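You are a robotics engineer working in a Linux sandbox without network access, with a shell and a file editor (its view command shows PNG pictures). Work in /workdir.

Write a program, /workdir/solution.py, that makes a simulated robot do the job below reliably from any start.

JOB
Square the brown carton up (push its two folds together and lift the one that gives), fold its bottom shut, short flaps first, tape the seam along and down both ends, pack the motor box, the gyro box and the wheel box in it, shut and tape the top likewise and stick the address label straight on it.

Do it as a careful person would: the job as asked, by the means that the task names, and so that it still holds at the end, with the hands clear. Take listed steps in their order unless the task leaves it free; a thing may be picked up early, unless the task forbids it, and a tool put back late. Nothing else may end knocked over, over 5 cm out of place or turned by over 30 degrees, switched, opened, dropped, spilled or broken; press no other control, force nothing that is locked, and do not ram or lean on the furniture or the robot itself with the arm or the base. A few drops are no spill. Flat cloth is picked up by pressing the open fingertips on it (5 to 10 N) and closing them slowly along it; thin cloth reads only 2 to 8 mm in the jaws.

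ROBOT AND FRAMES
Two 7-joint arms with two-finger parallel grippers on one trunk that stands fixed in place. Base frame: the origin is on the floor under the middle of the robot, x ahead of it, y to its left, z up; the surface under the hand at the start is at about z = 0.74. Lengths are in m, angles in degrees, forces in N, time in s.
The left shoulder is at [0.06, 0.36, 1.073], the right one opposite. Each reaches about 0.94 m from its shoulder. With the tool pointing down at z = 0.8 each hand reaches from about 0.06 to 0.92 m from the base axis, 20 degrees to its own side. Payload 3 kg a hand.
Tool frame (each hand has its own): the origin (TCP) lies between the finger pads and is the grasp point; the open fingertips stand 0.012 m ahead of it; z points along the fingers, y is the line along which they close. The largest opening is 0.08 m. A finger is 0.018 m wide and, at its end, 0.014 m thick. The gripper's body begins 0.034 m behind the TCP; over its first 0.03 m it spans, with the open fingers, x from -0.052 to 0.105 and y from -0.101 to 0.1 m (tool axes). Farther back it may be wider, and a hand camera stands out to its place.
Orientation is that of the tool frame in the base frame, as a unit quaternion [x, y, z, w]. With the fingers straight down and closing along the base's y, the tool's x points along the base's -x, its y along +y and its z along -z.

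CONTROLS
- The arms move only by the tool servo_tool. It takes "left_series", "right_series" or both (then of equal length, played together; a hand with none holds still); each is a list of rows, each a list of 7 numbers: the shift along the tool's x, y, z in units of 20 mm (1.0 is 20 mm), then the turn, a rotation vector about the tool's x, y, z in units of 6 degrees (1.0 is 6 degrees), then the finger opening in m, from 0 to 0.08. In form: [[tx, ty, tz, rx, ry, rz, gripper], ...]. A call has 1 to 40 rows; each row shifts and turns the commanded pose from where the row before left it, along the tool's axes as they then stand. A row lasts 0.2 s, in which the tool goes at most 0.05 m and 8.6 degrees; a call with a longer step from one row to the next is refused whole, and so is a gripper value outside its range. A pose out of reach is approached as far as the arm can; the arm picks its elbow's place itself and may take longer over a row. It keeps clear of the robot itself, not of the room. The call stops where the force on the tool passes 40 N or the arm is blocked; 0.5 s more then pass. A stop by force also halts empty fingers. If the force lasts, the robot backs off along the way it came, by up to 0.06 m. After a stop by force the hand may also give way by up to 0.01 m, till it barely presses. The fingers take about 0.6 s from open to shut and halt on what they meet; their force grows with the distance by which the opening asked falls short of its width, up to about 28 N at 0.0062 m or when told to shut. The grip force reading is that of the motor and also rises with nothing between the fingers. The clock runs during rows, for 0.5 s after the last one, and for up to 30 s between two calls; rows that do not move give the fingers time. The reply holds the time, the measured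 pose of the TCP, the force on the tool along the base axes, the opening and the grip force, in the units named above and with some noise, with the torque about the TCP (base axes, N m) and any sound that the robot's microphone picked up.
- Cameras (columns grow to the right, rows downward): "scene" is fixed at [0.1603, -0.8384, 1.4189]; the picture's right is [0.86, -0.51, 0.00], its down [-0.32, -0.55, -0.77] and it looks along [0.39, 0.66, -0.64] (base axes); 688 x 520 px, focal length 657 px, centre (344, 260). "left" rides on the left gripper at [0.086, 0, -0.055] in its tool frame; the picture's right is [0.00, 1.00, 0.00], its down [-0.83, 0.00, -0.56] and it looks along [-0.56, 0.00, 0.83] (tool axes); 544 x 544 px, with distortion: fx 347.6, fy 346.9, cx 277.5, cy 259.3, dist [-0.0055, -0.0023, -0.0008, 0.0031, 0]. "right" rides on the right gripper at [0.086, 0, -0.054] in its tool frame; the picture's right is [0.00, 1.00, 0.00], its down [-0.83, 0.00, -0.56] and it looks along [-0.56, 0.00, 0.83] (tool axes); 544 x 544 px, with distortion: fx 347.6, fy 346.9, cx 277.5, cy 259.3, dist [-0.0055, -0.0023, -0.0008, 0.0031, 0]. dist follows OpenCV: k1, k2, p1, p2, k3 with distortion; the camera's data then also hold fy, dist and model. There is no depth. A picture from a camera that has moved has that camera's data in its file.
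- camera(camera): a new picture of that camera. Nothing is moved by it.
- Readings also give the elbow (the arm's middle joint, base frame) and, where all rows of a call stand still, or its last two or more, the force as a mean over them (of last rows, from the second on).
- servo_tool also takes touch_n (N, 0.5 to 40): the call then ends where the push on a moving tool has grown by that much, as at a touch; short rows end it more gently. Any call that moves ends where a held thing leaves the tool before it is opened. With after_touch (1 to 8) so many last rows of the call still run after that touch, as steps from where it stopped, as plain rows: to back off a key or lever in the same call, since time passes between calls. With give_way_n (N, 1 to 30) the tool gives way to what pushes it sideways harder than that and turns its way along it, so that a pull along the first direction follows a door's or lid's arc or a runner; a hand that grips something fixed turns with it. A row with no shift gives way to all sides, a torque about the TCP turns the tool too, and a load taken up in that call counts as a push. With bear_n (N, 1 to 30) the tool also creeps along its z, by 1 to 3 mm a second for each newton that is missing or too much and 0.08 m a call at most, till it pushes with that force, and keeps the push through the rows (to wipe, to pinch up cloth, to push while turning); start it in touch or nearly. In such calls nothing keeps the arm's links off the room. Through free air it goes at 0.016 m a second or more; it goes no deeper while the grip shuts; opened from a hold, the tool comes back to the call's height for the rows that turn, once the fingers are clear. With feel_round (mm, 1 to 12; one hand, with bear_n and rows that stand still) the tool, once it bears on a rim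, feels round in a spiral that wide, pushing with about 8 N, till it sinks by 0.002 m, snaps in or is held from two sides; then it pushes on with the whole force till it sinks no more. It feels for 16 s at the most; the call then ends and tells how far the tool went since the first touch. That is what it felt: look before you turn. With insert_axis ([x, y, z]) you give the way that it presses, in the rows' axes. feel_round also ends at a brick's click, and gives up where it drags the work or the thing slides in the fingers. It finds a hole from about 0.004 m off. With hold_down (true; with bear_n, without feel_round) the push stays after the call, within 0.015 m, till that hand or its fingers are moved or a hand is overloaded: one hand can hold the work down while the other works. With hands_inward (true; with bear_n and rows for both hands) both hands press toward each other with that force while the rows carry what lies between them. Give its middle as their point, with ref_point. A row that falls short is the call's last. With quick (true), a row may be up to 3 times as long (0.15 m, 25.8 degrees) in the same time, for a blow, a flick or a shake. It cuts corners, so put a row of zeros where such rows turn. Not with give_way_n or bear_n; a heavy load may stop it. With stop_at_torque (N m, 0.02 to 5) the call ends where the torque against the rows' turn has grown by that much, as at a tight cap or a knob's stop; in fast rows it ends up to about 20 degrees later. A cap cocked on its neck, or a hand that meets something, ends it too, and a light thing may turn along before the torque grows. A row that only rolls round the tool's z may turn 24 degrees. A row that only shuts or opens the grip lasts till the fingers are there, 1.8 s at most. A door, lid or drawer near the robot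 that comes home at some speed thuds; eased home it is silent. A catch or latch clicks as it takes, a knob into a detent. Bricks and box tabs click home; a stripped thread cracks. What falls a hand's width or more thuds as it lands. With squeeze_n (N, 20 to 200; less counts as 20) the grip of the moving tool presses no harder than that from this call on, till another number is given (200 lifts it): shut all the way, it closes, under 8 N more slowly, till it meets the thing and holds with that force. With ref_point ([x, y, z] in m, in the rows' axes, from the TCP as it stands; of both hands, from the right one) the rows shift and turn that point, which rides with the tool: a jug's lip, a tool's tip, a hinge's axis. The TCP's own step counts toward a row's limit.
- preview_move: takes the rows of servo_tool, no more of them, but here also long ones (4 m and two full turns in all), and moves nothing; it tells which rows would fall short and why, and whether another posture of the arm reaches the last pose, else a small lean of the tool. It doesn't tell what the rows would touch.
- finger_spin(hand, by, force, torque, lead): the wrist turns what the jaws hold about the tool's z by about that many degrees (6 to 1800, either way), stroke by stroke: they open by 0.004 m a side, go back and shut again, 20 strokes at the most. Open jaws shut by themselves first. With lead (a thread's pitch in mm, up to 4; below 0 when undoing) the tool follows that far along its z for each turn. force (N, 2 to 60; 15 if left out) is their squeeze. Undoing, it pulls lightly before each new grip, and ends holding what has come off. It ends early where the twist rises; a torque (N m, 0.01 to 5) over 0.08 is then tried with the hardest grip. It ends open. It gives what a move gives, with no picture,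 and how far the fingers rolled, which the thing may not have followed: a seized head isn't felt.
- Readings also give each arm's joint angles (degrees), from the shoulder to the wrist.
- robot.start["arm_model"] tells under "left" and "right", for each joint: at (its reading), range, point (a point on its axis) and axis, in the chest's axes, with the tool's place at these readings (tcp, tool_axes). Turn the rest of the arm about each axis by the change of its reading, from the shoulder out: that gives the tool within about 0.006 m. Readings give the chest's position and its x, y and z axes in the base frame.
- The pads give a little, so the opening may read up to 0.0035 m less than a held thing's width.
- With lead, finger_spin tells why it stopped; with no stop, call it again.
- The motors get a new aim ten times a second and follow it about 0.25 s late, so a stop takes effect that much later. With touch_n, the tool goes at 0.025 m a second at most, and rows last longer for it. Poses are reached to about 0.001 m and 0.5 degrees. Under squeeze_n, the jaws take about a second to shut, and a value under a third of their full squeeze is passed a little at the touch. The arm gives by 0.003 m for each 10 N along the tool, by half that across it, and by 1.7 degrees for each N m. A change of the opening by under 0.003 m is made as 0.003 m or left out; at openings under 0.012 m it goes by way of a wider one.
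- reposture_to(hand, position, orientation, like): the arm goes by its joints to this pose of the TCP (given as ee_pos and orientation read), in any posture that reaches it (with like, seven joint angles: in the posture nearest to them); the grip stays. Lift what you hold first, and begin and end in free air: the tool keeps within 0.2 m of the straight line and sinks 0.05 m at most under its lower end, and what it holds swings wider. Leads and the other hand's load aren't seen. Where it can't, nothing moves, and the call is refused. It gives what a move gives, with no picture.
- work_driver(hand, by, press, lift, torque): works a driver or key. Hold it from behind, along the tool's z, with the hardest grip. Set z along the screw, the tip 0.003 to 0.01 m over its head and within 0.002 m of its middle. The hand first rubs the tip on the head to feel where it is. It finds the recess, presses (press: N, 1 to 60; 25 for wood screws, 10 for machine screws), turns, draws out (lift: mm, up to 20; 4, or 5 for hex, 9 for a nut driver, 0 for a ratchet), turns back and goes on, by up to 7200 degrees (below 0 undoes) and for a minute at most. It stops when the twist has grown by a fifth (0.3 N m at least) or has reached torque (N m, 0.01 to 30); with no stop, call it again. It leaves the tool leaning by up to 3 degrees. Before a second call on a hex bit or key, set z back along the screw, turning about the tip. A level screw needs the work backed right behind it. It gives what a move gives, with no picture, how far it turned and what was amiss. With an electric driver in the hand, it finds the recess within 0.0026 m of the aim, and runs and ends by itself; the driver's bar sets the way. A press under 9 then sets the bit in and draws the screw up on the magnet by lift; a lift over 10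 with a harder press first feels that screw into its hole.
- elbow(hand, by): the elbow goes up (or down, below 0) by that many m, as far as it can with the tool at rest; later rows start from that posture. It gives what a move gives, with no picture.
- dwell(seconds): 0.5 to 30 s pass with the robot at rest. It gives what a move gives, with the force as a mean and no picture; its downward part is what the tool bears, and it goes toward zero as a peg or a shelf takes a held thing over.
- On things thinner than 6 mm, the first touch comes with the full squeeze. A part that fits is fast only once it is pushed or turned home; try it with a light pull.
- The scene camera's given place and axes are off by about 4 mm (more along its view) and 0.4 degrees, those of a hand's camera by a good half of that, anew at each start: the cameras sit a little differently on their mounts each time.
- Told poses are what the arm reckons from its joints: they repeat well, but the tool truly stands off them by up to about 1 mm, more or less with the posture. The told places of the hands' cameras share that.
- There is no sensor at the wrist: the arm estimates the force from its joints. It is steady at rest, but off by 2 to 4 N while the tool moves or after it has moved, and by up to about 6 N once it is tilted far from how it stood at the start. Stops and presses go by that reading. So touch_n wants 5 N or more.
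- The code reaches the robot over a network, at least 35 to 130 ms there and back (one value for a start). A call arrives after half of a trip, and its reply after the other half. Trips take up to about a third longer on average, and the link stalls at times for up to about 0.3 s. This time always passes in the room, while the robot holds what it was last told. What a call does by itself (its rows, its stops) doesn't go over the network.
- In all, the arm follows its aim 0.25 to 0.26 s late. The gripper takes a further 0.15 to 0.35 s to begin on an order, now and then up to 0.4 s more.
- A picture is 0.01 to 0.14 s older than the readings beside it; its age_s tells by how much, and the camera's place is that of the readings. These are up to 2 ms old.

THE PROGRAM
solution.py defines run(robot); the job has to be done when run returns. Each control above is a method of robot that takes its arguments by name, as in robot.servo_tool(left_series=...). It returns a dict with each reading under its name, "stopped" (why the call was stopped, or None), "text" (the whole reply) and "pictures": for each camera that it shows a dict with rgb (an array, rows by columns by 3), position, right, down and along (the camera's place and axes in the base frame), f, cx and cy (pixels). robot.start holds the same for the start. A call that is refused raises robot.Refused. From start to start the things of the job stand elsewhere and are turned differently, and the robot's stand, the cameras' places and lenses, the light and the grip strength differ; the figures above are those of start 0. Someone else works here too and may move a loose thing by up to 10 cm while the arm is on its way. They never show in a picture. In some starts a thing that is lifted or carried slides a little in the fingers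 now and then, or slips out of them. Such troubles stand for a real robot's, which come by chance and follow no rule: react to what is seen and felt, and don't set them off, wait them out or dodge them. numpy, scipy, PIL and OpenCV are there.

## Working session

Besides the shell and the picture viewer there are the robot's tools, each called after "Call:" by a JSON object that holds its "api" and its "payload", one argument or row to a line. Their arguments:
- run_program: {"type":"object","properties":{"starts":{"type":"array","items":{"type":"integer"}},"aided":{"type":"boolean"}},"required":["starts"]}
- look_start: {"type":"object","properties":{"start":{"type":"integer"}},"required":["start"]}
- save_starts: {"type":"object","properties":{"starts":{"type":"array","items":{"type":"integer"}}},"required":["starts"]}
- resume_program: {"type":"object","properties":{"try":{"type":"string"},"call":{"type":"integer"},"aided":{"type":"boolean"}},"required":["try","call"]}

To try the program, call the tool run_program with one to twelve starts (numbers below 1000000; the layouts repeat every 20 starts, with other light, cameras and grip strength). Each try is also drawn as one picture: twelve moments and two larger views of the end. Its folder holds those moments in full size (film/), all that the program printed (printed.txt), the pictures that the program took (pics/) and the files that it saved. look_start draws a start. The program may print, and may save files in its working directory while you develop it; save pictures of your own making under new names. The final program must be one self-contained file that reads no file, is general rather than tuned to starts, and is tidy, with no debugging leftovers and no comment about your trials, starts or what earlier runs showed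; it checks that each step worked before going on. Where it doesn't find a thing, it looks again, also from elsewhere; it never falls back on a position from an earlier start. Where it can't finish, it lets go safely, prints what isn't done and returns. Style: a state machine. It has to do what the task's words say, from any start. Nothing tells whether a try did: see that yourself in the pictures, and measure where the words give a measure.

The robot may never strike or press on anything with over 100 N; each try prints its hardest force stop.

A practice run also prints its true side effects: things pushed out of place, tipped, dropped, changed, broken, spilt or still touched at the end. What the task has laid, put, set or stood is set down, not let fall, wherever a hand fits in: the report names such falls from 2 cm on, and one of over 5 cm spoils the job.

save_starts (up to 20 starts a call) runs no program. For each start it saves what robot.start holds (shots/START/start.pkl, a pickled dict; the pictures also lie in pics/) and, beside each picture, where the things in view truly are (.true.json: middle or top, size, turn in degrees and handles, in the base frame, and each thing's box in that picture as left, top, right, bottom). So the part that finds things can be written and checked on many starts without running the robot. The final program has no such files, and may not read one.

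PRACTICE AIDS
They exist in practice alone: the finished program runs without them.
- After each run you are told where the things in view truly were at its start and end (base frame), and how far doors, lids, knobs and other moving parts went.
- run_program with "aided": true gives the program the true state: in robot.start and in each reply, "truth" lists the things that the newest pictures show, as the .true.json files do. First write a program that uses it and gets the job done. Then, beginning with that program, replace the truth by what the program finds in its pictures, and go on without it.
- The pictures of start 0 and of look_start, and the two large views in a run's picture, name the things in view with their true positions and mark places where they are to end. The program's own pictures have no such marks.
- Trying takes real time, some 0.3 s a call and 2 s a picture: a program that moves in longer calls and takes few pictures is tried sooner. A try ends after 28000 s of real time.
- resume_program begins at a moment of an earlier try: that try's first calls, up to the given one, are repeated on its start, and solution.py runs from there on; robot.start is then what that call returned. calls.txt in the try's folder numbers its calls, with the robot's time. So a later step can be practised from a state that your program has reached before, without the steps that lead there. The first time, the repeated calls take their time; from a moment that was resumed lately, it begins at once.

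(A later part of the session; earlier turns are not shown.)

Call:
{"api": "run_program", "payload": {
  "starts": [370,371,372,373,374,375,376,377,378,379]
}}

```text
start 370: the program ran to its end; ended at 1009 s after 465 calls; force stops 0; side effects: none; picture: runs/177_start370/film.png
truly, at the start (base frame, m): motor box middle [0.33, -0.038, 0.758], turned 9.0 degrees; brown carton inside top [0.502, -0.144, 0.811], turned -100.0 degrees; gyro box middle [0.334, 0.056, 0.753], turned 173.0 degrees; wheel box middle [0.422, 0.136, 0.755], turned -86.0 degrees; address label middle [0.576, 0.076, 0.815], turned -78.0 degrees; label feeder middle [0.613, 0.084, 0.777], turned -78.0 degrees; brown carton back wall middle [0.516, -0.284, 0.75], turned to 178.0 degrees (shut 90.0, open 0.0); brown carton back bottom flap middle [0.438, -0.27, 0.75], turned to 0.0 degrees (shut 90.0, open 0.0); brown carton right wall middle [0.511, -0.311, 0.744], turned to 2.0 degrees (shut 90.0, open 0.0); brown carton back top flap middle [0.594, -0.298, 0.75], turned to 0.0 degrees (shut 90.0, open 0.0); brown carton right bottom flap middle [0.437, -0.297, 0.744], turned to -0.0 degrees (shut 90.0, open 0.0); red tape gun middle [0.491, -0.454, 0.769], turned 12.0 degrees; brown carton left wall middle [0.545, -0.124, 0.748], turned to 2.0 degrees (shut 90.0, open 0.0); brown carton front bottom flap middle [0.462, -0.137, 0.742], turned to 0.0 degrees (shut 90.0, open 0.0); carton leaflet middle [0.779, -0.232, 0.873], turned -90.0 degrees; brown carton front top flap middle [0.618, -0.165, 0.742], turned to 0.0 degrees (shut 90.0, open 0.0)
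truly, at the end (base frame, m): brown carton middle [0.431, -0.05, 0.786], turned 22.0 degrees; address label middle [0.446, -0.085, 0.833], turned -68.0 degrees; new propeller middle [0.449, -0.61, 0.765], turned 0.0 degrees; red tape gun middle [0.492, -0.451, 0.769], turned 12.0 degrees; label feeder middle [0.613, 0.084, 0.777], turned -78.0 degrees; thick washer middle [0.354, -0.702, 0.751], turned 90.0 degrees; brown carton front top flap middle [0.444, -0.082, 0.831], turned to 90.2 degrees (shut 90.0, open 0.0); knurled nut middle [0.354, -0.754, 0.753], turned 90.0 degrees; brown carton right top flap middle [0.517, -0.091, 0.827], turned to 89.9 degrees (shut 90.0, open 0.0); spinner cone middle [0.354, -0.814, 0.771], turned 90.0 degrees; brown carton right wall middle [0.549, -0.077, 0.786], turned to 88.6 degrees (shut 90.0, open 0.0)
truly, parts that move: brown carton back wall turns from 90 (shut) to 0 (open) degrees: 178 at the start, 45.9 to 178 on the way, 91.4 at the end; brown carton back bottom flap turns from 90 (shut) to 0 (open) degrees: 0 at the start, -1.6 to 90.6 on the way, 90 at the end; brown carton right wall turns from 90 (shut) to 0 (open) degrees: 2 at the start, 2 to 134.1 on the way, 88.6 at the end; brown carton back top flap turns from 90 (shut) to 0 (open) degrees: 0 at the start, -83.6 to 90.4 on the way, 89.9 at the end; brown carton right bottom flap turns from 90 (shut) to 0 (open) degrees: -0 at the start, -0 to 153.3 on the way, 89.7 at the end; brown carton left wall turns from 90 (shut) to 0 (open) degrees: 2 at the start, 2 to 134.1 on the way, 88.6 at the end; brown carton front bottom flap turns from 90 (shut) to 0 (open) degrees: 0 at the start, 0 to 90.7 on the way, 90 at the end; brown carton front top flap turns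 from 90 (shut) to 0 (open) degrees: 0 at the start, -85.4 to 90.4 on the way, 90.2 at the end
The job is done.

start 371: the program ran to its end; ended at 1028 s after 481 calls; force stops 0; side effects: none; picture: runs/177_start371/film.png
truly, at the start (base frame, m): brown carton middle [0.424, -0.122, 0.742], turned -90.0 degrees; motor box middle [0.583, -0.055, 0.758], turned -111.0 degrees; brown carton inside top [0.385, -0.122, 0.811], turned -90.0 degrees; wheel box middle [0.467, 0.164, 0.755], turned 139.0 degrees; address label middle [0.547, 0.08, 0.815], turned -90.0 degrees; brown carton back top flap middle [0.503, -0.257, 0.75], turned to 0.0 degrees (shut 90.0, open 0.0); brown carton right top flap middle [0.499, -0.285, 0.744], turned to -0.0 degrees (shut 90.0, open 0.0); label feeder middle [0.585, 0.08, 0.777], turned -90.0 degrees; brown carton back wall middle [0.424, -0.257, 0.75], turned to 178.0 degrees (shut 90.0, open 0.0); brown carton right wall middle [0.424, -0.285, 0.744], turned to 2.0 degrees (shut 90.0, open 0.0); red tape gun middle [0.453, -0.476, 0.769], turned 2.0 degrees; brown carton right bottom flap middle [0.349, -0.285, 0.744], turned to -0.0 degrees (shut 90.0, open 0.0); brown carton back bottom flap middle [0.345, -0.257, 0.75], turned to 0.0 degrees (shut 90.0, open 0.0); brown carton front top flap middle [0.503, -0.122, 0.742], turned to 0.0 degrees (shut 90.0, open 0.0); brown carton left top flap middle [0.499, -0.095, 0.748], turned to 0.0 degrees (shut 90.0, open 0.0); brown carton left wall middle [0.424, -0.095, 0.748], turned to 2.0 degrees (shut 90.0, open 0.0)
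truly, at the end (base frame, m): brown carton middle [0.484, -0.133, 0.786], turned 14.0 degrees; address label middle [0.493, -0.168, 0.833], turned -75.0 degrees; red tape gun middle [0.437, -0.473, 0.769], turned 2.0 degrees; new propeller middle [0.449, -0.61, 0.765], turned 0.0 degrees; label feeder middle [0.585, 0.08, 0.777], turned -90.0 degrees; thick washer middle [0.354, -0.702, 0.751], turned 90.0 degrees; brown carton back top flap middle [0.513, -0.233, 0.831], turned to 89.9 degrees (shut 90.0, open 0.0); brown carton back wall middle [0.522, -0.266, 0.786], turned to 91.5 degrees (shut 90.0, open 0.0); brown carton left top flap middle [0.442, -0.214, 0.827], turned to 89.8 degrees (shut 90.0, open 0.0); knurled nut middle [0.354, -0.754, 0.753], turned 90.0 degrees; brown carton left wall middle [0.409, -0.224, 0.786], turned to 88.5 degrees (shut 90.0, open 0.0); spinner cone middle [0.354, -0.814, 0.771], turned 90.0 degrees; brown carton front top flap middle [0.493, -0.166, 0.831], turned to 90.2 degrees (shut 90.0, open 0.0); brown carton right top flap middle [0.564, -0.185, 0.827], turned to 89.8 degrees (shut 90.0, open 0.0)
truly, parts that move: brown carton back top flap turns from 90 (shut) to 0 (open) degrees: 0 at the start, -84.7 to 90.4 on the way, 89.9 at the end; brown carton right top flap turns from 90 (shut) to 0 (open) degrees: -0 at the start, -0 to 102.3 on the way, 89.8 at the end; brown carton back wall turns from 90 (shut) to 0 (open) degrees: 178 at the start, 45.8 to 178 on the way, 91.5 at the end; brown carton right wall turns from 90 (shut) to 0 (open) degrees: 2 at the start, 2 to 134.2 on the way, 88.5 at the end; brown carton right bottom flap turns from 90 (shut) to 0 (open) degrees: -0 at the start, -0 to 152.9 on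 the way, 89.7 at the end; brown carton back bottom flap turns from 90 (shut) to 0 (open) degrees: 0 at the start, -1.5 to 90.4 on the way, 90 at the end; brown carton front top flap turns from 90 (shut) to 0 (open) degrees: 0 at the start, -84.1 to 90.4 on the way, 90.2 at the end; brown carton left top flap turns from 90 (shut) to 0 (open) degrees: 0 at the start, 0 to 99 on the way, 89.8 at the end
pack: the wheel box was not found
The job is done.

start 372: the program ran to its end; ended at 966 s after 449 calls; force stops 0; side effects: none; picture: runs/177_start372/film.png
truly, at the start (base frame, m): motor box middle [0.374, 0.034, 0.758], turned 130.0 degrees; brown carton inside top [0.362, -0.146, 0.811], turned -94.0 degrees; gyro box middle [0.375, 0.146, 0.753], turned 137.0 degrees; wheel box middle [0.479, 0.035, 0.755], turned -137.0 degrees; address label middle [0.621, 0.048, 0.815], turned -94.0 degrees; label feeder middle [0.659, 0.045, 0.777], turned -94.0 degrees; red tape gun middle [0.551, -0.476, 0.769], turned -9.0 degrees; brown carton back top flap middle [0.47, -0.289, 0.75], turned to 0.0 degrees (shut 90.0, open 0.0); carton leaflet middle [0.875, -0.257, 0.873], turned -91.0 degrees; brown carton back wall middle [0.391, -0.284, 0.75], turned to 178.0 degrees (shut 90.0, open 0.0); brown carton front top flap middle [0.48, -0.155, 0.742], turned to 0.0 degrees (shut 90.0, open 0.0); brown carton left top flap middle [0.478, -0.127, 0.748], turned to 0.0 degrees (shut 90.0, open 0.0); brown carton left wall middle [0.403, -0.122, 0.748], turned to 2.0 degrees (shut 90.0, open 0.0); new propeller middle [0.499, -0.61, 0.765], turned 0.0 degrees; brown carton back bottom flap middle [0.312, -0.278, 0.75], turned to 0.0 degrees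 (shut 90.0, open 0.0); yellow video lead middle [0.68, 0.475, 0.743]
truly, at the end (base frame, m): brown carton middle [0.475, -0.084, 0.786], turned 19.0 degrees; address label middle [0.489, -0.12, 0.833], turned -70.0 degrees; new propeller middle [0.499, -0.61, 0.765], turned 0.0 degrees; red tape gun middle [0.562, -0.476, 0.769], turned -9.0 degrees; thick washer middle [0.404, -0.702, 0.751], turned 90.0 degrees; knurled nut middle [0.404, -0.754, 0.753], turned 90.0 degrees; label feeder middle [0.659, 0.045, 0.777], turned -94.0 degrees; brown carton back top flap middle [0.513, -0.182, 0.831], turned to 89.9 degrees (shut 90.0, open 0.0); spinner cone middle [0.404, -0.814, 0.771], turned 90.0 degrees; brown carton left top flap middle [0.44, -0.169, 0.827], turned to 89.9 degrees (shut 90.0, open 0.0); brown carton back wall middle [0.524, -0.214, 0.786], turned to 91.5 degrees (shut 90.0, open 0.0); brown carton front top flap middle [0.486, -0.117, 0.831], turned to 90.2 degrees (shut 90.0, open 0.0); brown carton left wall middle [0.408, -0.182, 0.786], turned to 88.5 degrees (shut 90.0, open 0.0)
truly, parts that move: brown carton back top flap turns from 90 (shut) to 0 (open) degrees: 0 at the start, -85 to 90.4 on the way, 89.9 at the end; brown carton back wall turns from 90 (shut) to 0 (open) degrees: 178 at the start, 46.4 to 178 on the way, 91.5 at the end; brown carton front top flap turns from 90 (shut) to 0 (open) degrees: 0 at the start, -83.9 to 90.4 on the way, 90.2 at the end; brown carton left top flap turns from 90 (shut) to 0 (open) degrees: 0 at the start, 0 to 100.4 on the way, 89.9 at the end; brown carton left wall turns from 90 (shut) to 0 (open) degrees: 2 at the start, 2 to 133.6 on the way, 88.5 at the end; brown carton back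 bottom flap turns from 90 (shut) to 0 (open) degrees: 0 at the start, -1.6 to 90.4 on the way, 90 at the end; brown carton left bottom flap turns from 90 (shut) to 0 (open) degrees: 0 at the start, 0 to 156.8 on the way, 89.7 at the end; brown carton front bottom flap turns from 90 (shut) to 0 (open) degrees: 0 at the start, -0.1 to 90.5 on the way, 90 at the end
The job is done.

start 373: the program ran to its end; ended at 1139 s after 535 calls; force stops 0; side effects: none; picture: runs/177_start373/film.png
truly, at the start (base frame, m): brown carton middle [0.519, -0.193, 0.742], turned -117.0 degrees; motor box middle [0.322, -0.079, 0.758], turned -124.0 degrees; brown carton inside top [0.485, -0.175, 0.811], turned -117.0 degrees; gyro box middle [0.306, 0.072, 0.753], turned 11.0 degrees; wheel box middle [0.467, 0.066, 0.755], turned -70.0 degrees; address label middle [0.584, 0.052, 0.815], turned -103.0 degrees; label feeder middle [0.621, 0.043, 0.777], turned -103.0 degrees; brown carton back top flap middle [0.528, -0.349, 0.75], turned to 0.0 degrees (shut 90.0, open 0.0); brown carton right top flap middle [0.512, -0.372, 0.744], turned to -0.0 degrees (shut 90.0, open 0.0); red tape gun middle [0.49, -0.524, 0.769], turned -9.0 degrees; brown carton back wall middle [0.457, -0.313, 0.75], turned to 178.0 degrees (shut 90.0, open 0.0); carton leaflet middle [0.803, -0.317, 0.873], turned -92.0 degrees; brown carton right wall middle [0.445, -0.337, 0.744], turned to 2.0 degrees (shut 90.0, open 0.0); brown carton left bottom flap middle [0.465, -0.134, 0.748], turned to 0.0 degrees (shut 90.0, open 0.0); brown carton front top flap middle [0.59, -0.229, 0.742], turned to 0.0 degrees (shut 90.0, open 0.0); brown carton left top flap middle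 [0.599, -0.203, 0.748], turned to 0.0 degrees (shut 90.0, open 0.0)
truly, at the end (base frame, m): brown carton middle [0.456, -0.103, 0.786], turned 22.0 degrees; address label middle [0.472, -0.138, 0.833], turned -66.0 degrees; red tape gun middle [0.472, -0.522, 0.769], turned -8.0 degrees; new propeller middle [0.449, -0.66, 0.765], turned 0.0 degrees; label feeder middle [0.621, 0.043, 0.777], turned -103.0 degrees; brown carton back top flap middle [0.497, -0.198, 0.831], turned to 89.9 degrees (shut 90.0, open 0.0); thick washer middle [0.354, -0.752, 0.751], turned 90.0 degrees; brown carton left top flap middle [0.425, -0.189, 0.827], turned to 89.9 degrees (shut 90.0, open 0.0); brown carton back wall middle [0.51, -0.23, 0.786], turned to 91.2 degrees (shut 90.0, open 0.0); yellow video lead middle [0.63, 0.425, 0.743]; brown carton left wall middle [0.393, -0.203, 0.786], turned to 88.8 degrees (shut 90.0, open 0.0); knurled nut middle [0.354, -0.804, 0.753], turned 90.0 degrees
truly, parts that move: brown carton back top flap turns from 90 (shut) to 0 (open) degrees: 0 at the start, -85.8 to 90.4 on the way, 89.9 at the end; brown carton right top flap turns from 90 (shut) to 0 (open) degrees: -0 at the start, -0 to 101.8 on the way, 89.9 at the end; brown carton back wall turns from 90 (shut) to 0 (open) degrees: 178 at the start, 46 to 178 on the way, 91.2 at the end; brown carton right wall turns from 90 (shut) to 0 (open) degrees: 2 at the start, 2 to 134 on the way, 88.8 at the end; brown carton left bottom flap turns from 90 (shut) to 0 (open) degrees: 0 at the start, 0 to 154.8 on the way, 89.7 at the end; brown carton front top flap turns from 90 (shut) to 0 (open) degrees: 0 at the start, -84.4 to 90.4 on the way, 90.2 at the end; brown carton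 left top flap turns from 90 (shut) to 0 (open) degrees: 0 at the start, 0 to 103.9 on the way, 89.9 at the end; brown carton back bottom flap turns from 90 (shut) to 0 (open) degrees: 0 at the start, -1.6 to 90.4 on the way, 90 at the end
make_room: the motor box was not found
tape: the tape gun has tipped in the fingers
check_tape: the tape does not hold the seam from end to end
The job is done.

start 374: the program ran to its end; ended at 988 s after 453 calls; force stops 1, the hardest at 40 N; side effects: none; picture: runs/177_start374/film.png
truly, at the start (base frame, m): motor box middle [0.435, 0.248, 0.758], turned -165.0 degrees; brown carton inside top [0.415, -0.038, 0.811], turned -111.0 degrees; gyro box middle [0.339, 0.238, 0.753], turned 61.0 degrees; wheel box middle [0.358, 0.141, 0.755], turned 167.0 degrees; address label middle [0.562, 0.187, 0.815], turned -53.0 degrees; label feeder middle [0.592, 0.21, 0.777], turned -53.0 degrees; carton leaflet middle [0.79, -0.147, 0.873], turned -86.0 degrees; brown carton back top flap middle [0.475, -0.206, 0.75], turned to 0.0 degrees (shut 90.0, open 0.0); brown carton front top flap middle [0.525, -0.081, 0.742], turned to 0.0 degrees (shut 90.0, open 0.0); brown carton left top flap middle [0.531, -0.054, 0.748], turned to 0.0 degrees (shut 90.0, open 0.0); brown carton right top flap middle [0.462, -0.231, 0.744], turned to -0.0 degrees (shut 90.0, open 0.0); yellow video lead middle [0.63, 0.575, 0.743]; brown carton back wall middle [0.402, -0.178, 0.75], turned to 178.0 degrees (shut 90.0, open 0.0); brown carton left wall middle [0.461, -0.026, 0.748], turned to 2.0 degrees (shut 90.0, open 0.0); red tape gun middle [0.471, -0.362, 0.769], turned -7.0 degrees; brown carton right wall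 middle [0.392, -0.203, 0.744], turned to 2.0 degrees (shut 90.0, open 0.0)
truly, at the end (base frame, m): brown carton middle [0.43, -0.012, 0.786], turned 25.0 degrees; address label middle [0.448, -0.044, 0.833], turned -64.0 degrees; new propeller middle [0.449, -0.51, 0.765], turned 0.0 degrees; label feeder middle [0.592, 0.21, 0.777], turned -53.0 degrees; thick washer middle [0.354, -0.602, 0.751], turned 90.0 degrees; red tape gun middle [0.459, -0.359, 0.769], turned -7.0 degrees; knurled nut middle [0.354, -0.654, 0.753], turned 90.0 degrees; spinner cone middle [0.354, -0.714, 0.771], turned 90.0 degrees; brown carton front top flap middle [0.445, -0.043, 0.831], turned to 90.2 degrees (shut 90.0, open 0.0); brown carton right top flap middle [0.518, -0.048, 0.827], turned to 89.9 degrees (shut 90.0, open 0.0); brown carton right wall middle [0.548, -0.033, 0.786], turned to 88.6 degrees (shut 90.0, open 0.0); brown carton left top flap middle [0.404, -0.1, 0.827], turned to 89.9 degrees (shut 90.0, open 0.0); brown carton back top flap middle [0.477, -0.105, 0.831], turned to 89.9 degrees (shut 90.0, open 0.0); broken propeller middle [0.671, -0.673, 0.745], turned -82.0 degrees
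truly, parts that move: brown carton back top flap turns from 90 (shut) to 0 (open) degrees: 0 at the start, -85 to 90.4 on the way, 89.9 at the end; brown carton front top flap turns from 90 (shut) to 0 (open) degrees: 0 at the start, -84.7 to 90.4 on the way, 90.2 at the end; brown carton left top flap turns from 90 (shut) to 0 (open) degrees: 0 at the start, 0 to 103.9 on the way, 89.9 at the end; brown carton right top flap turns from 90 (shut) to 0 (open) degrees: -0 at the start, -0 to 101.9 on the way, 89.9 at the end; brown carton back wall turns from 90 (shut) to 0 (open) degrees: 178 at the start, 45.5 to 178 on the way, 91.4 at the end; brown carton left wall turns from 90 (shut) to 0 (open) degrees: 2 at the start, 2 to 134.5 on the way, 88.6 at the end; brown carton right wall turns from 90 (shut) to 0 (open) degrees: 2 at the start, 2 to 134.5 on the way, 88.6 at the end; brown carton left bottom flap turns from 90 (shut) to 0 (open) degrees: 0 at the start, 0 to 155.9 on the way, 89.7 at the end
The job is done.

start 375: the program ran to its end; ended at 1023 s after 460 calls; force stops 1, the hardest at 40 N; side effects: none; picture: runs/177_start375/film.png
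truly, at the start (base frame, m): motor box middle [0.341, 0.057, 0.758], turned 18.0 degrees; brown carton inside top [0.289, -0.104, 0.811], turned -88.0 degrees; gyro box middle [0.36, 0.184, 0.753], turned 96.0 degrees; wheel box middle [0.457, 0.165, 0.755], turned -121.0 degrees; address label middle [0.566, 0.121, 0.815], turned -72.0 degrees; red tape gun middle [0.454, -0.432, 0.769], turned -7.0 degrees; carton leaflet middle [0.786, -0.199, 0.873], turned -81.0 degrees; brown carton back top flap middle [0.412, -0.234, 0.75], turned to 0.0 degrees (shut 90.0, open 0.0); brown carton right top flap middle [0.409, -0.262, 0.744], turned to -0.0 degrees (shut 90.0, open 0.0); label feeder middle [0.602, 0.133, 0.777], turned -72.0 degrees; brown carton back wall middle [0.333, -0.237, 0.75], turned to 178.0 degrees (shut 90.0, open 0.0); brown carton right wall middle [0.334, -0.265, 0.744], turned to 2.0 degrees (shut 90.0, open 0.0); brown carton front top flap middle [0.407, -0.1, 0.742], turned to 0.0 degrees (shut 90.0, open 0.0); brown carton left top flap middle [0.402, -0.072, 0.748], turned to 0.0 degrees (shut 90.0, open 0.0); new propeller middle [0.449, -0.56, 0.765], turned 0.0 degrees; brown carton right bottom flap middle [0.259, -0.268, 0.744], turned to -0.0 degrees (shut 90.0, open 0.0)
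truly, at the end (base frame, m): brown carton middle [0.448, -0.083, 0.786], turned 16.0 degrees; address label middle [0.459, -0.117, 0.833], turned -73.0 degrees; new propeller middle [0.449, -0.56, 0.765], turned 0.0 degrees; red tape gun middle [0.454, -0.429, 0.769], turned -6.0 degrees; label feeder middle [0.602, 0.133, 0.777], turned -72.0 degrees; thick washer middle [0.354, -0.652, 0.751], turned 90.0 degrees; knurled nut middle [0.354, -0.704, 0.753], turned 90.0 degrees; spinner cone middle [0.354, -0.764, 0.771], turned 90.0 degrees; brown carton back top flap middle [0.48, -0.182, 0.831], turned to 89.9 degrees (shut 90.0, open 0.0); brown carton back wall middle [0.49, -0.215, 0.786], turned to 91.5 degrees (shut 90.0, open 0.0); brown carton front top flap middle [0.457, -0.116, 0.831], turned to 90.2 degrees (shut 90.0, open 0.0); brown carton left top flap middle [0.409, -0.166, 0.827], turned to 89.9 degrees (shut 90.0, open 0.0)
truly, parts that move: brown carton back top flap turns from 90 (shut) to 0 (open) degrees: 0 at the start, -85.9 to 90.4 on the way, 89.9 at the end; brown carton right top flap turns from 90 (shut) to 0 (open) degrees: -0 at the start, -0 to 102.7 on the way, 89.9 at the end; brown carton back wall turns from 90 (shut) to 0 (open) degrees: 178 at the start, 46.1 to 178 on the way, 91.5 at the end; brown carton right wall turns from 90 (shut) to 0 (open) degrees: 2 at the start, 2 to 133.9 on the way, 88.5 at the end; brown carton front top flap turns from 90 (shut) to 0 (open) degrees: 0 at the start, -84.7 to 90.4 on the way, 90.2 at the end; brown carton left top flap turns from 90 (shut) to 0 (open) degrees: 0 at the start, 0 to 100.8 on the way, 89.9 at the end; brown carton right bottom flap turns from 90 (shut) to 0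 (open) degrees: -0 at the start, -0 to 151.9 on the way, 89.7 at the end; brown carton left wall turns from 90 (shut) to 0 (open) degrees: 2 at the start, 2 to 133.9 on the way, 88.5 at the end
The job is done.

start 376: the program ran to its end; ended at 966 s after 451 calls; force stops 0; side effects: none; picture: runs/177_start376/film.png
truly, at the start (base frame, m): brown carton middle [0.467, -0.186, 0.742], turned -1.0 degrees; motor box middle [0.39, 0.089, 0.758], turned 152.0 degrees; brown carton inside top [0.466, -0.225, 0.811], turned -1.0 degrees; gyro box middle [0.466, 0.177, 0.753], turned -90.0 degrees; wheel box middle [0.505, 0.01, 0.755], turned 76.0 degrees; address label middle [0.616, 0.101, 0.815], turned -107.0 degrees; label feeder middle [0.652, 0.09, 0.777], turned -107.0 degrees; red tape gun middle [0.534, -0.424, 0.769], turned -6.0 degrees; brown carton back bottom flap middle [0.6, -0.268, 0.75], turned to 0.0 degrees (shut 90.0, open 0.0); brown carton front bottom flap middle [0.465, -0.265, 0.742], turned to 0.0 degrees (shut 90.0, open 0.0); brown carton left bottom flap middle [0.437, -0.26, 0.748], turned to 0.0 degrees (shut 90.0, open 0.0); new propeller middle [0.499, -0.56, 0.765], turned 0.0 degrees; brown carton back wall middle [0.602, -0.189, 0.75], turned to 178.0 degrees (shut 90.0, open 0.0); brown carton left wall middle [0.439, -0.185, 0.748], turned to 2.0 degrees (shut 90.0, open 0.0); carton leaflet middle [0.847, -0.231, 0.873], turned -90.0 degrees; brown carton back top flap middle [0.604, -0.11, 0.75], turned to 0.0 degrees (shut 90.0, open 0.0)
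truly, at the end (base frame, m): brown carton middle [0.487, -0.072, 0.786], turned 20.0 degrees; address label middle [0.5, -0.105, 0.833], turned -70.0 degrees; new propeller middle [0.499, -0.56, 0.765], turned 0.0 degrees; red tape gun middle [0.536, -0.423, 0.769], turned -5.0 degrees; thick washer middle [0.404, -0.652, 0.751], turned 90.0 degrees; knurled nut middle [0.404, -0.704, 0.753], turned 90.0 degrees; spinner cone middle [0.404, -0.764, 0.771], turned 90.0 degrees; label feeder middle [0.652, 0.09, 0.777], turned -107.0 degrees; brown carton front top flap middle [0.499, -0.105, 0.831], turned to 90.2 degrees (shut 90.0, open 0.0); brown carton back top flap middle [0.526, -0.169, 0.831], turned to 89.9 degrees (shut 90.0, open 0.0); brown carton left top flap middle [0.454, -0.158, 0.827], turned to 89.9 degrees (shut 90.0, open 0.0); brown carton back wall middle [0.538, -0.201, 0.786], turned to 91.5 degrees (shut 90.0, open 0.0)
truly, parts that move: brown carton back bottom flap turns from 90 (shut) to 0 (open) degrees: 0 at the start, -1.6 to 90.6 on the way, 90 at the end; brown carton front bottom flap turns from 90 (shut) to 0 (open) degrees: 0 at the start, 0 to 90.6 on the way, 90 at the end; brown carton left bottom flap turns from 90 (shut) to 0 (open) degrees: 0 at the start, 0 to 155.4 on the way, 89.7 at the end; brown carton back wall turns from 90 (shut) to 0 (open) degrees: 178 at the start, 45.9 to 178 on the way, 91.5 at the end; brown carton left wall turns from 90 (shut) to 0 (open) degrees: 2 at the start, 2 to 134.1 on the way, 88.5 at the end; brown carton back top flap turns from 90 (shut) to 0 (open) degrees: 0 at the start, -84.5 to 90.4 on the way, 89.9 at the end; brown carton left top flap turns from 90 (shut) to 0 (open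) degrees: 0 at the start, 0 to 100.7 on the way, 89.9 at the end; brown carton front top flap turns from 90 (shut) to 0 (open) degrees: 0 at the start, -84.2 to 90.4 on the way, 90.2 at the end
The job is done.

start 377: the program ran to its end; ended at 1027 s after 463 calls; force stops 0; side effects: none; picture: runs/177_start377/film.png
truly, at the start (base frame, m): brown carton middle [0.572, -0.144, 0.742], turned -89.0 degrees; motor box middle [0.391, -0.056, 0.758], turned -91.0 degrees; brown carton inside top [0.534, -0.144, 0.811], turned -89.0 degrees; gyro box middle [0.469, 0.01, 0.753], turned 58.0 degrees; wheel box middle [0.56, 0.103, 0.755], turned 12.0 degrees; address label middle [0.691, 0.046, 0.815], turned -107.0 degrees; red tape gun middle [0.545, -0.435, 0.769], turned -11.0 degrees; brown carton back wall middle [0.574, -0.279, 0.75], turned to 178.0 degrees (shut 90.0, open 0.0); brown carton back top flap middle [0.653, -0.278, 0.75], turned to 0.0 degrees (shut 90.0, open 0.0); brown carton back bottom flap middle [0.495, -0.28, 0.75], turned to 0.0 degrees (shut 90.0, open 0.0); label feeder middle [0.728, 0.035, 0.777], turned -107.0 degrees; brown carton front top flap middle [0.651, -0.143, 0.742], turned to 0.0 degrees (shut 90.0, open 0.0); brown carton front bottom flap middle [0.493, -0.145, 0.742], turned to 0.0 degrees (shut 90.0, open 0.0); brown carton left wall middle [0.572, -0.116, 0.748], turned to 2.0 degrees (shut 90.0, open 0.0); yellow video lead middle [0.73, 0.425, 0.743]; brown carton left top flap middle [0.647, -0.115, 0.748], turned to 0.0 degrees (shut 90.0, open 0.0)
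truly, at the end (base frame, m): brown carton middle [0.501, -0.094, 0.786], turned 16.0 degrees; address label middle [0.51, -0.131, 0.833], turned -74.0 degrees; red tape gun middle [0.546, -0.434, 0.769], turned -11.0 degrees; new propeller middle [0.549, -0.66, 0.765], turned 0.0 degrees; thick washer middle [0.454, -0.752, 0.751], turned 90.0 degrees; brown carton back top flap middle [0.532, -0.194, 0.831], turned to 89.9 degrees (shut 90.0, open 0.0); brown carton left top flap middle [0.461, -0.177, 0.827], turned to 89.9 degrees (shut 90.0, open 0.0); brown carton back wall middle [0.542, -0.227, 0.786], turned to 91.5 degrees (shut 90.0, open 0.0); knurled nut middle [0.454, -0.804, 0.753], turned 90.0 degrees; brown carton left wall middle [0.428, -0.187, 0.786], turned to 88.5 degrees (shut 90.0, open 0.0); brown carton front top flap middle [0.51, -0.127, 0.831], turned to 90.2 degrees (shut 90.0, open 0.0)
truly, parts that move: brown carton back wall turns from 90 (shut) to 0 (open) degrees: 178 at the start, 45.2 to 178 on the way, 91.5 at the end; brown carton back top flap turns from 90 (shut) to 0 (open) degrees: 0 at the start, -85.8 to 90.4 on the way, 89.9 at the end; brown carton back bottom flap turns from 90 (shut) to 0 (open) degrees: 0 at the start, -1.5 to 90.4 on the way, 90 at the end; brown carton front top flap turns from 90 (shut) to 0 (open) degrees: 0 at the start, -83.9 to 90.4 on the way, 90.2 at the end; brown carton front bottom flap turns from 90 (shut) to 0 (open) degrees: 0 at the start, 0 to 90.4 on the way, 90 at the end; brown carton left wall turns from 90 (shut) to 0 (open) degrees: 2 at the start, 2 to 134.8 on the way, 88.5 at the end; brown carton left top flap turns from 90 (shut) to 0 (open) degrees: 0 at the start,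 0 to 100.2 on the way, 89.9 at the end; brown carton left bottom flap turns from 90 (shut) to 0 (open) degrees: 0 at the start, 0 to 154.6 on the way, 89.7 at the end
The job is done.

start 378: the program ran to its end; ended at 980 s after 439 calls; force stops 0; side effects: none; picture: runs/177_start378/film.png
truly, at the start (base frame, m): motor box middle [0.344, 0.009, 0.758], turned -91.0 degrees; brown carton inside top [0.464, -0.176, 0.811], turned -116.0 degrees; gyro box middle [0.353, -0.082, 0.753], turned 95.0 degrees; wheel box middle [0.433, 0.055, 0.755], turned -95.0 degrees; address label middle [0.635, 0.001, 0.815], turned -68.0 degrees; label feeder middle [0.67, 0.015, 0.777], turned -68.0 degrees; brown carton back top flap middle [0.511, -0.349, 0.75], turned to 0.0 degrees (shut 90.0, open 0.0); brown carton back wall middle [0.44, -0.314, 0.75], turned to 178.0 degrees (shut 90.0, open 0.0); brown carton right top flap middle [0.496, -0.372, 0.744], turned to -0.0 degrees (shut 90.0, open 0.0); brown carton right wall middle [0.428, -0.339, 0.744], turned to 2.0 degrees (shut 90.0, open 0.0); brown carton front top flap middle [0.57, -0.227, 0.742], turned to 0.0 degrees (shut 90.0, open 0.0); brown carton back bottom flap middle [0.369, -0.28, 0.75], turned to 0.0 degrees (shut 90.0, open 0.0); brown carton left top flap middle [0.578, -0.201, 0.748], turned to 0.0 degrees (shut 90.0, open 0.0); brown carton left wall middle [0.511, -0.168, 0.748], turned to 2.0 degrees (shut 90.0, open 0.0); brown carton right bottom flap middle [0.36, -0.307, 0.744], turned to -0.0 degrees (shut 90.0, open 0.0); brown carton front bottom flap middle [0.427, -0.159, 0.742], turned to 0.0 degrees (shut 90.0, open 0.0)
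truly, at the end (base frame, m): brown carton middle [0.5, -0.15, 0.786], turned 16.0 degrees; address label middle [0.511, -0.186, 0.833], turned -74.0 degrees; red tape gun middle [0.568, -0.512, 0.769], turned -8.0 degrees; new propeller middle [0.499, -0.66, 0.765], turned 0.0 degrees; brown carton back top flap middle [0.532, -0.25, 0.831], turned to 89.9 degrees (shut 90.0, open 0.0); brown carton left top flap middle [0.46, -0.233, 0.827], turned to 89.8 degrees (shut 90.0, open 0.0); brown carton back wall middle [0.541, -0.283, 0.786], turned to 91.6 degrees (shut 90.0, open 0.0); brown carton left wall middle [0.427, -0.243, 0.786], turned to 88.4 degrees (shut 90.0, open 0.0); thick washer middle [0.404, -0.752, 0.751], turned 90.0 degrees; brown carton front top flap middle [0.509, -0.183, 0.831], turned to 90.2 degrees (shut 90.0, open 0.0); brown carton right top flap middle [0.581, -0.2, 0.827], turned to 89.8 degrees (shut 90.0, open 0.0); knurled nut middle [0.404, -0.804, 0.753], turned 90.0 degrees
truly, parts that move: brown carton back top flap turns from 90 (shut) to 0 (open) degrees: 0 at the start, -84.5 to 90.4 on the way, 89.9 at the end; brown carton back wall turns from 90 (shut) to 0 (open) degrees: 178 at the start, 46 to 178 on the way, 91.6 at the end; brown carton right top flap turns from 90 (shut) to 0 (open) degrees: -0 at the start, -0 to 100.8 on the way, 89.8 at the end; brown carton right wall turns from 90 (shut) to 0 (open) degrees: 2 at the start, 2 to 134 on the way, 88.4 at the end; brown carton front top flap turns from 90 (shut) to 0 (open) degrees: 0 at the start, -84.2 to 90.4 on the way, 90.2 at the end; brown carton back bottom flap turns from 90 (shut) to 0 (open) degrees: 0 at the start, -1.5 to 90.4 on the way, 90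 at the end; brown carton left top flap turns from 90 (shut) to 0 (open) degrees: 0 at the start, 0 to 99.1 on the way, 89.8 at the end; brown carton left wall turns from 90 (shut) to 0 (open) degrees: 2 at the start, 2 to 134 on the way, 88.4 at the end
The job is done.

start 379: the program ran to its end; ended at 1038 s after 467 calls; force stops 0; side effects: none; picture: runs/177_start379/film.png
truly, at the start (base frame, m): brown carton middle [0.493, -0.158, 0.742], turned -22.0 degrees; motor box middle [0.37, 0.043, 0.758], turned 42.0 degrees; brown carton inside top [0.478, -0.194, 0.811], turned -22.0 degrees; gyro box middle [0.385, 0.213, 0.753], turned 41.0 degrees; wheel box middle [0.511, 0.178, 0.755], turned -134.0 degrees; address label middle [0.553, 0.053, 0.815], turned -109.0 degrees; brown carton left bottom flap middle [0.439, -0.218, 0.748], turned to 0.0 degrees (shut 90.0, open 0.0); brown carton front bottom flap middle [0.463, -0.232, 0.742], turned to 0.0 degrees (shut 90.0, open 0.0); label feeder middle [0.589, 0.04, 0.777], turned -109.0 degrees; brown carton back bottom flap middle [0.588, -0.283, 0.75], turned to 0.0 degrees (shut 90.0, open 0.0); red tape gun middle [0.548, -0.417, 0.769], turned 18.0 degrees; brown carton left wall middle [0.467, -0.148, 0.748], turned to 2.0 degrees (shut 90.0, open 0.0); brown carton back wall middle [0.618, -0.21, 0.75], turned to 178.0 degrees (shut 90.0, open 0.0); brown carton left top flap middle [0.496, -0.078, 0.748], turned to 0.0 degrees (shut 90.0, open 0.0); brown carton front top flap middle [0.523, -0.085, 0.742], turned to 0.0 degrees (shut 90.0, open 0.0); brown carton back top flap middle [0.648, -0.136, 0.75], turned to 0.0 degrees (shut 90.0, open 0.0)
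truly, at the end (base frame, m): brown carton middle [0.433, -0.089, 0.786], turned 28.0 degrees; address label middle [0.449, -0.121, 0.833], turned -61.0 degrees; new propeller middle [0.499, -0.56, 0.765], turned 0.0 degrees; thick washer middle [0.404, -0.652, 0.751], turned 90.0 degrees; red tape gun middle [0.546, -0.416, 0.769], turned 19.0 degrees; knurled nut middle [0.404, -0.704, 0.753], turned 90.0 degrees; label feeder middle [0.589, 0.04, 0.777], turned -109.0 degrees; spinner cone middle [0.404, -0.764, 0.771], turned 90.0 degrees; brown carton back top flap middle [0.485, -0.179, 0.831], turned to 89.8 degrees (shut 90.0, open 0.0); brown carton left top flap middle [0.412, -0.178, 0.827], turned to 89.9 degrees (shut 90.0, open 0.0); brown carton back wall middle [0.501, -0.209, 0.786], turned to 91.3 degrees (shut 90.0, open 0.0); brown carton front top flap middle [0.449, -0.119, 0.831], turned to 90.2 degrees (shut 90.0, open 0.0); brown carton left wall middle [0.382, -0.195, 0.786], turned to 88.7 degrees (shut 90.0, open 0.0); brown carton right top flap middle [0.522, -0.12, 0.827], turned to 89.9 degrees (shut 90.0, open 0.0)
truly, parts that move: brown carton left bottom flap turns from 90 (shut) to 0 (open) degrees: 0 at the start, 0 to 155.2 on the way, 89.7 at the end; brown carton front bottom flap turns from 90 (shut) to 0 (open) degrees: 0 at the start, 0 to 90.9 on the way, 90 at the end; brown carton back bottom flap turns from 90 (shut) to 0 (open) degrees: 0 at the start, -1.6 to 90.8 on the way, 90 at the end; brown carton left wall turns from 90 (shut) to 0 (open) degrees: 2 at the start, 2 to 134.6 on the way, 88.7 at the end; brown carton back wall turns from 90 (shut) to 0 (open) degrees: 178 at the start, 45.4 to 178 on the way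, 91.3 at the end; brown carton left top flap turns from 90 (shut) to 0 (open) degrees: 0 at the start, 0 to 102 on the way, 89.9 at the end; brown carton front top flap turns from 90 (shut) to 0 (open) degrees: 0 at the start, -84.5 to 90.4 on the way, 90.2 at the end; brown carton back top flap turns from 90 (shut) to 0 (open) degrees: 0 at the start, -84.3 to 90.4 on the way, 89.8 at the end
The job is done.
```

```bash
cd /workdir; cat dev/ends.py; echo; cat dev/inside.py; python3 dev/ends.py 177; cp tmp/m.png tmp/ends177.png; python3 dev/inside.py 177; cp tmp/m.png tmp/inside177.png; ls runs/177_start374; grep -n -i "stop" runs/177_start374/calls.txt runs/177_start375/calls.txt | head
```

```text
import sys,glob,cv2,numpy as np
rows=[]
for d in sorted(glob.glob('/workdir/runs/%s_*'%sys.argv[1])):
    P=sorted(glob.glob(d+'/pics/*.png')); ims=[cv2.imread(p) for p in P[-3:]]
    ims=[cv2.resize(im[20:400,82:462],(250,250),interpolation=cv2.INTER_AREA) for im in ims]
    r=np.hstack(ims); cv2.putText(r,d.split('start')[1],(4,18),0,0.6,(0,255,255),2); rows.append(r)
if len(rows)%2: rows.append(np.zeros_like(rows[0]))
cv2.imwrite('/workdir/tmp/m.png',np.vstack([np.hstack(rows[i:i+2]) for i in range(0,len(rows),2)]))

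import sys,glob,cv2,numpy as np
rows=[]
for d in sorted(glob.glob('/workdir/runs/%s_*'%sys.argv[1])):
    P=sorted(glob.glob(d+'/pics/*.png')); ims=[cv2.imread(P[i]) for i in (-45,-44,-24)]
    ims=[cv2.resize(im[20:420,72:472],(250,250),interpolation=cv2.INTER_AREA) for im in ims]
    r=np.hstack(ims); cv2.putText(r,d.split('start')[1],(4,18),0,0.6,(0,255,255),2); rows.append(r)
if len(rows)%2: rows.append(np.zeros_like(rows[0]))
cv2.imwrite('/workdir/tmp/m.png',np.vstack([np.hstack(rows[i:i+2]) for i in range(0,len(rows),2)]))
calls.txt
film
film.png
pics
printed.txt
solution.py
```

View /workdir/tmp/ends177.png

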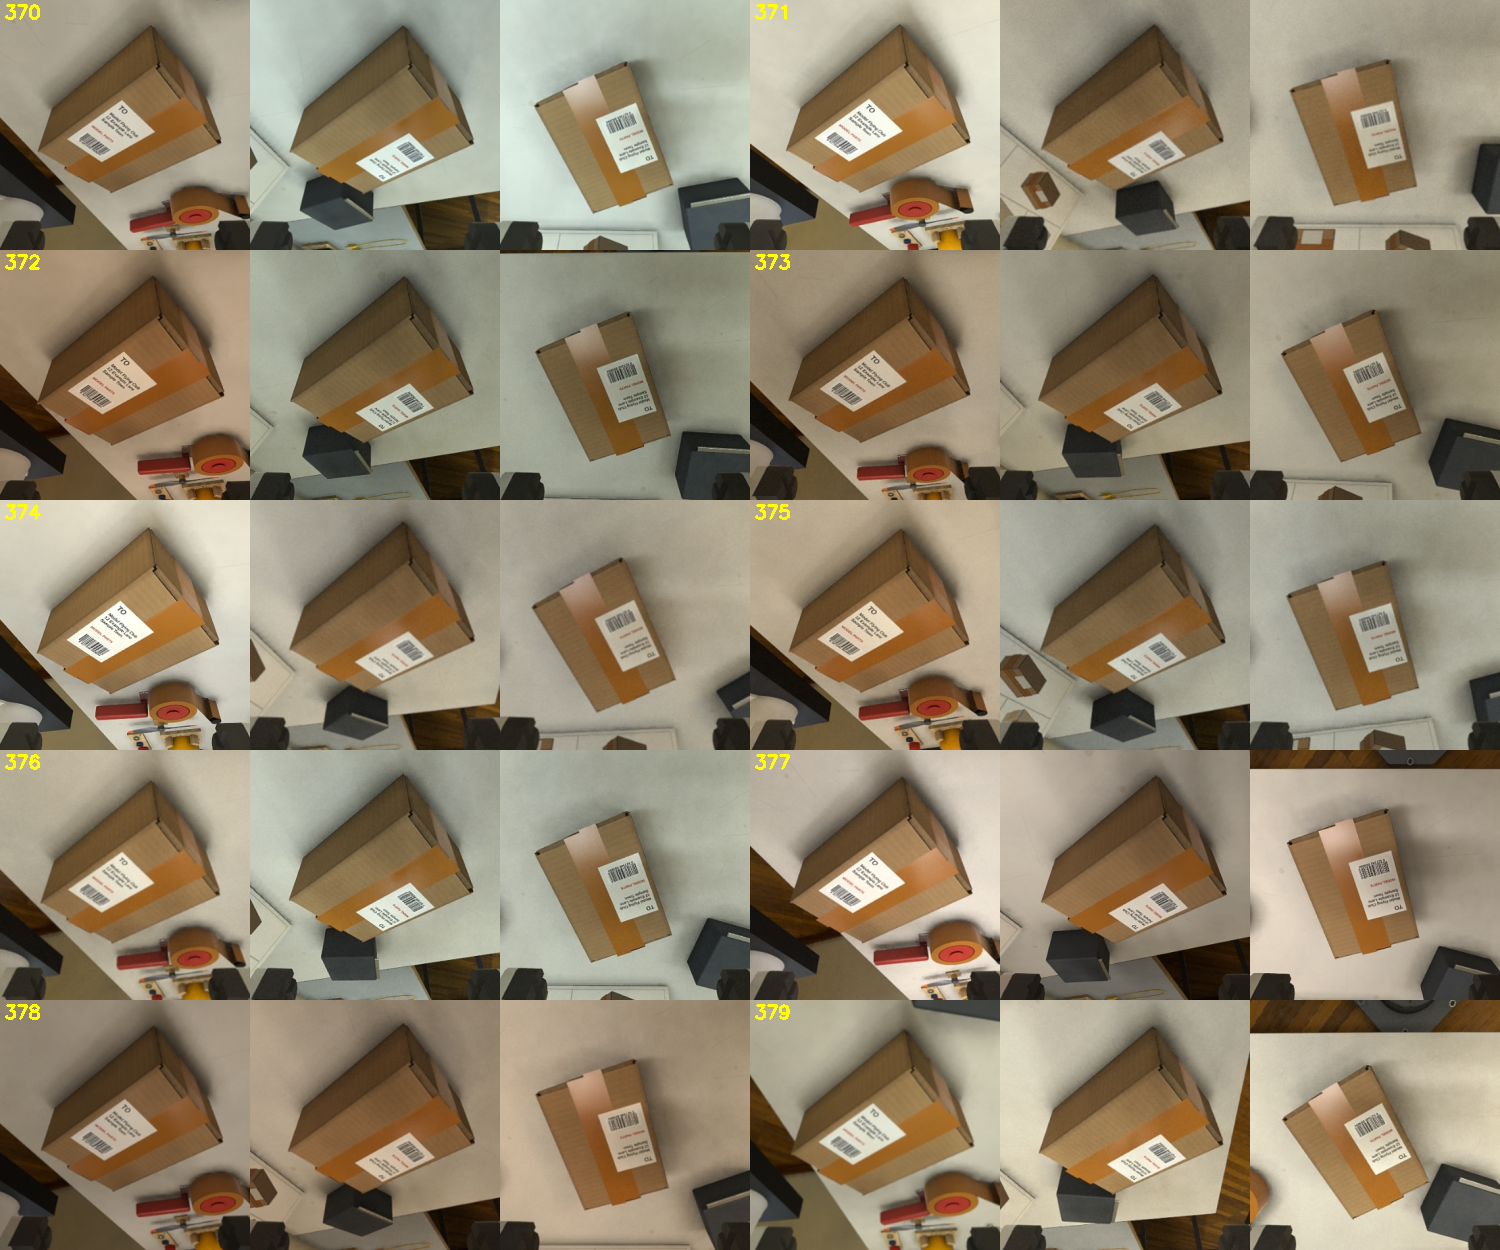

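View /workdir/tmp/inside177.png

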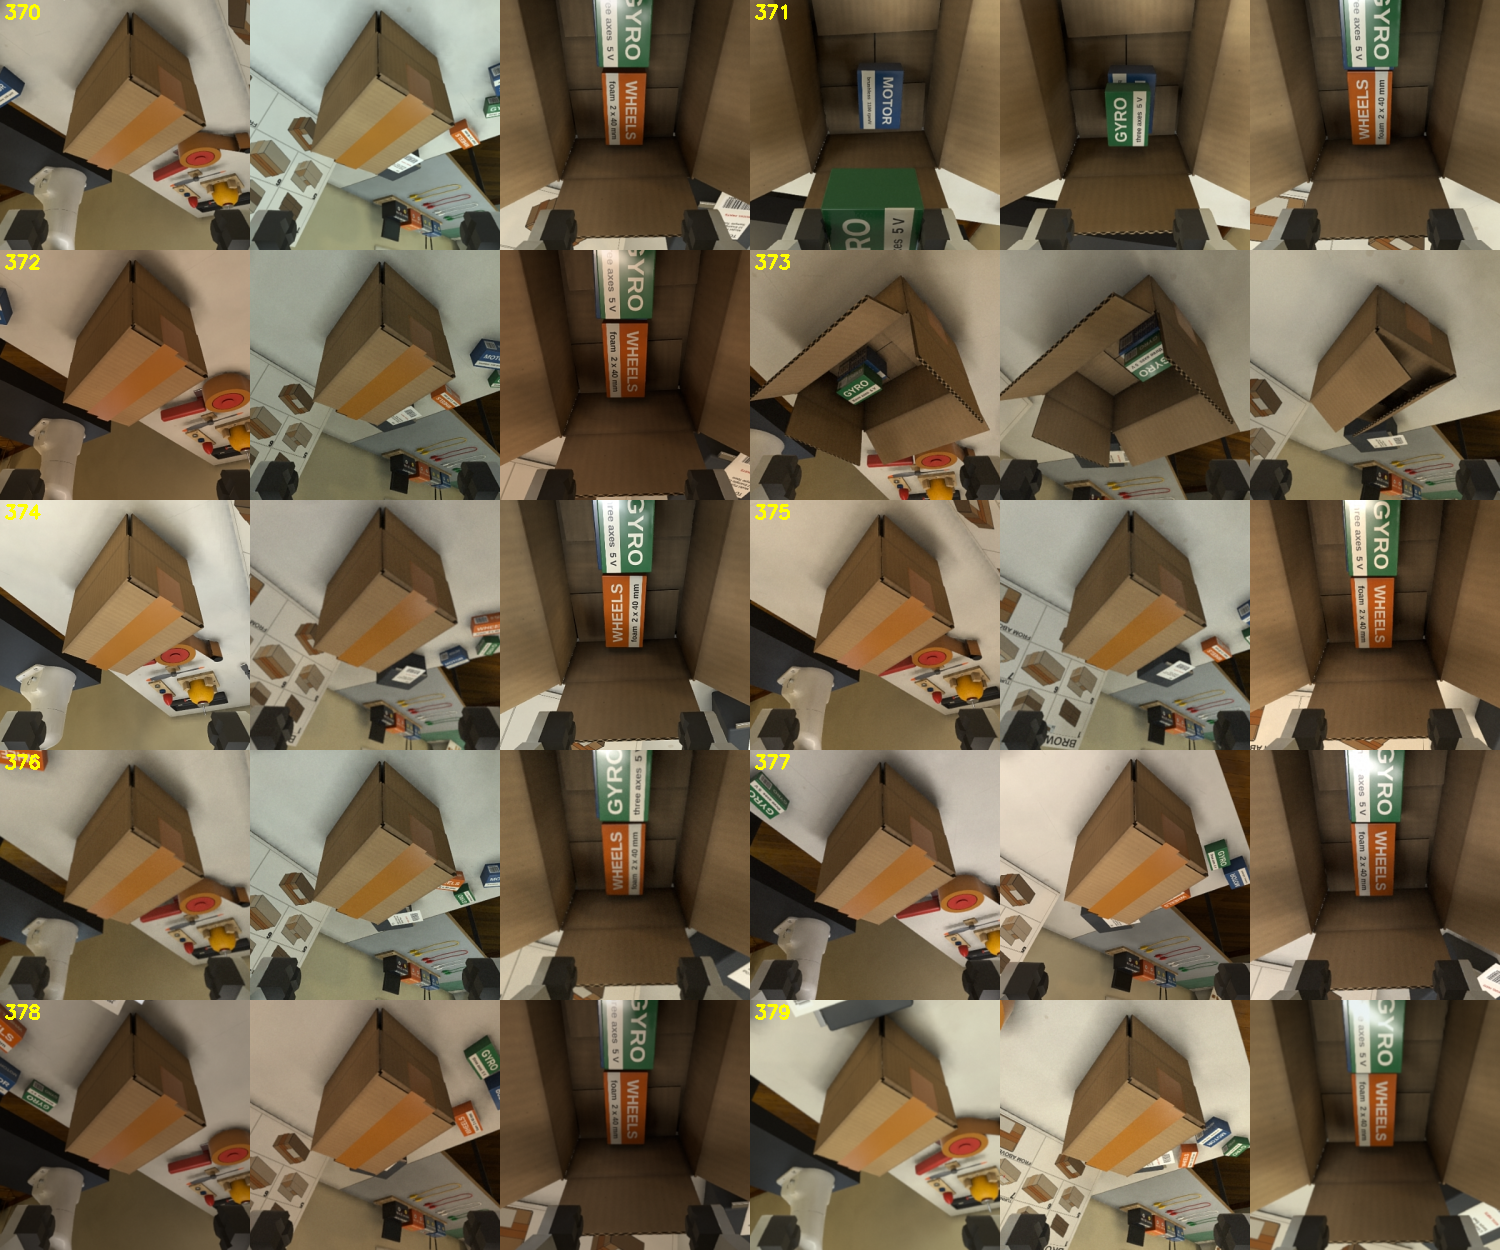

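```bash
cd /workdir; cp solution.py versions/v6_run177.py; cat tmp/callmap.py; head -5 runs/177_start374/calls.txt; grep -v "^ *[0-9]* *[0-9.]* *s* *\(servo_tool\|camera\|dwell\|reposture_to\|preview_move\)" runs/177_start374/calls.txt | head; cat runs/177_start374/printed.txt; ls runs/177_start371/pics/*.png | wc -l;  ls runs/177_start373/pics/*.png | wc -l; ls runs/177_start370/pics/*.png | wc -l
```

```text
import sys,glob,os
d=glob.glob('/workdir/runs/%s'%sys.argv[1])[0]
P=sorted(os.path.basename(p) for p in glob.glob(d+'/pics/*.png'))[3:]; i=0
for l in open(d+'/calls.txt'):
    w=l.split(); s=''
    if w[-1]=='camera': s=P[i]; i+=1
    if int(sys.argv[2])<=int(w[0])<=int(sys.argv[3]): print(w[0],w[1],w[-1][:5],s,end='; ')
1 2.8 s servo_tool
2 3.9 s dwell
3 3.9 s camera
4 5.0 s dwell
5 5.1 s camera
The job is done.
93
104
83
```

```bash
cd /workdir; python3 - <<'P'
import glob,cv2,numpy as np
for s in (371,373):
    P=sorted(glob.glob('runs/177_start%d/pics/*.png'%s))[3:]
    ims=[]
    for i,p in enumerate(P):
        im=cv2.resize(cv2.imread(p),(125,125),interpolation=cv2.INTER_AREA); cv2.putText(im,str(i),(2,12),0,0.45,(0,255,255),1); ims.append(im)
    while len(ims)%12: ims.append(np.zeros_like(ims[0]))
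    cv2.imwrite('tmp/all%d.png'%s,np.vstack([np.hstack(ims[i:i+12]) for i in range(0,len(ims),12)]))
P
```

```text
(no output)
```

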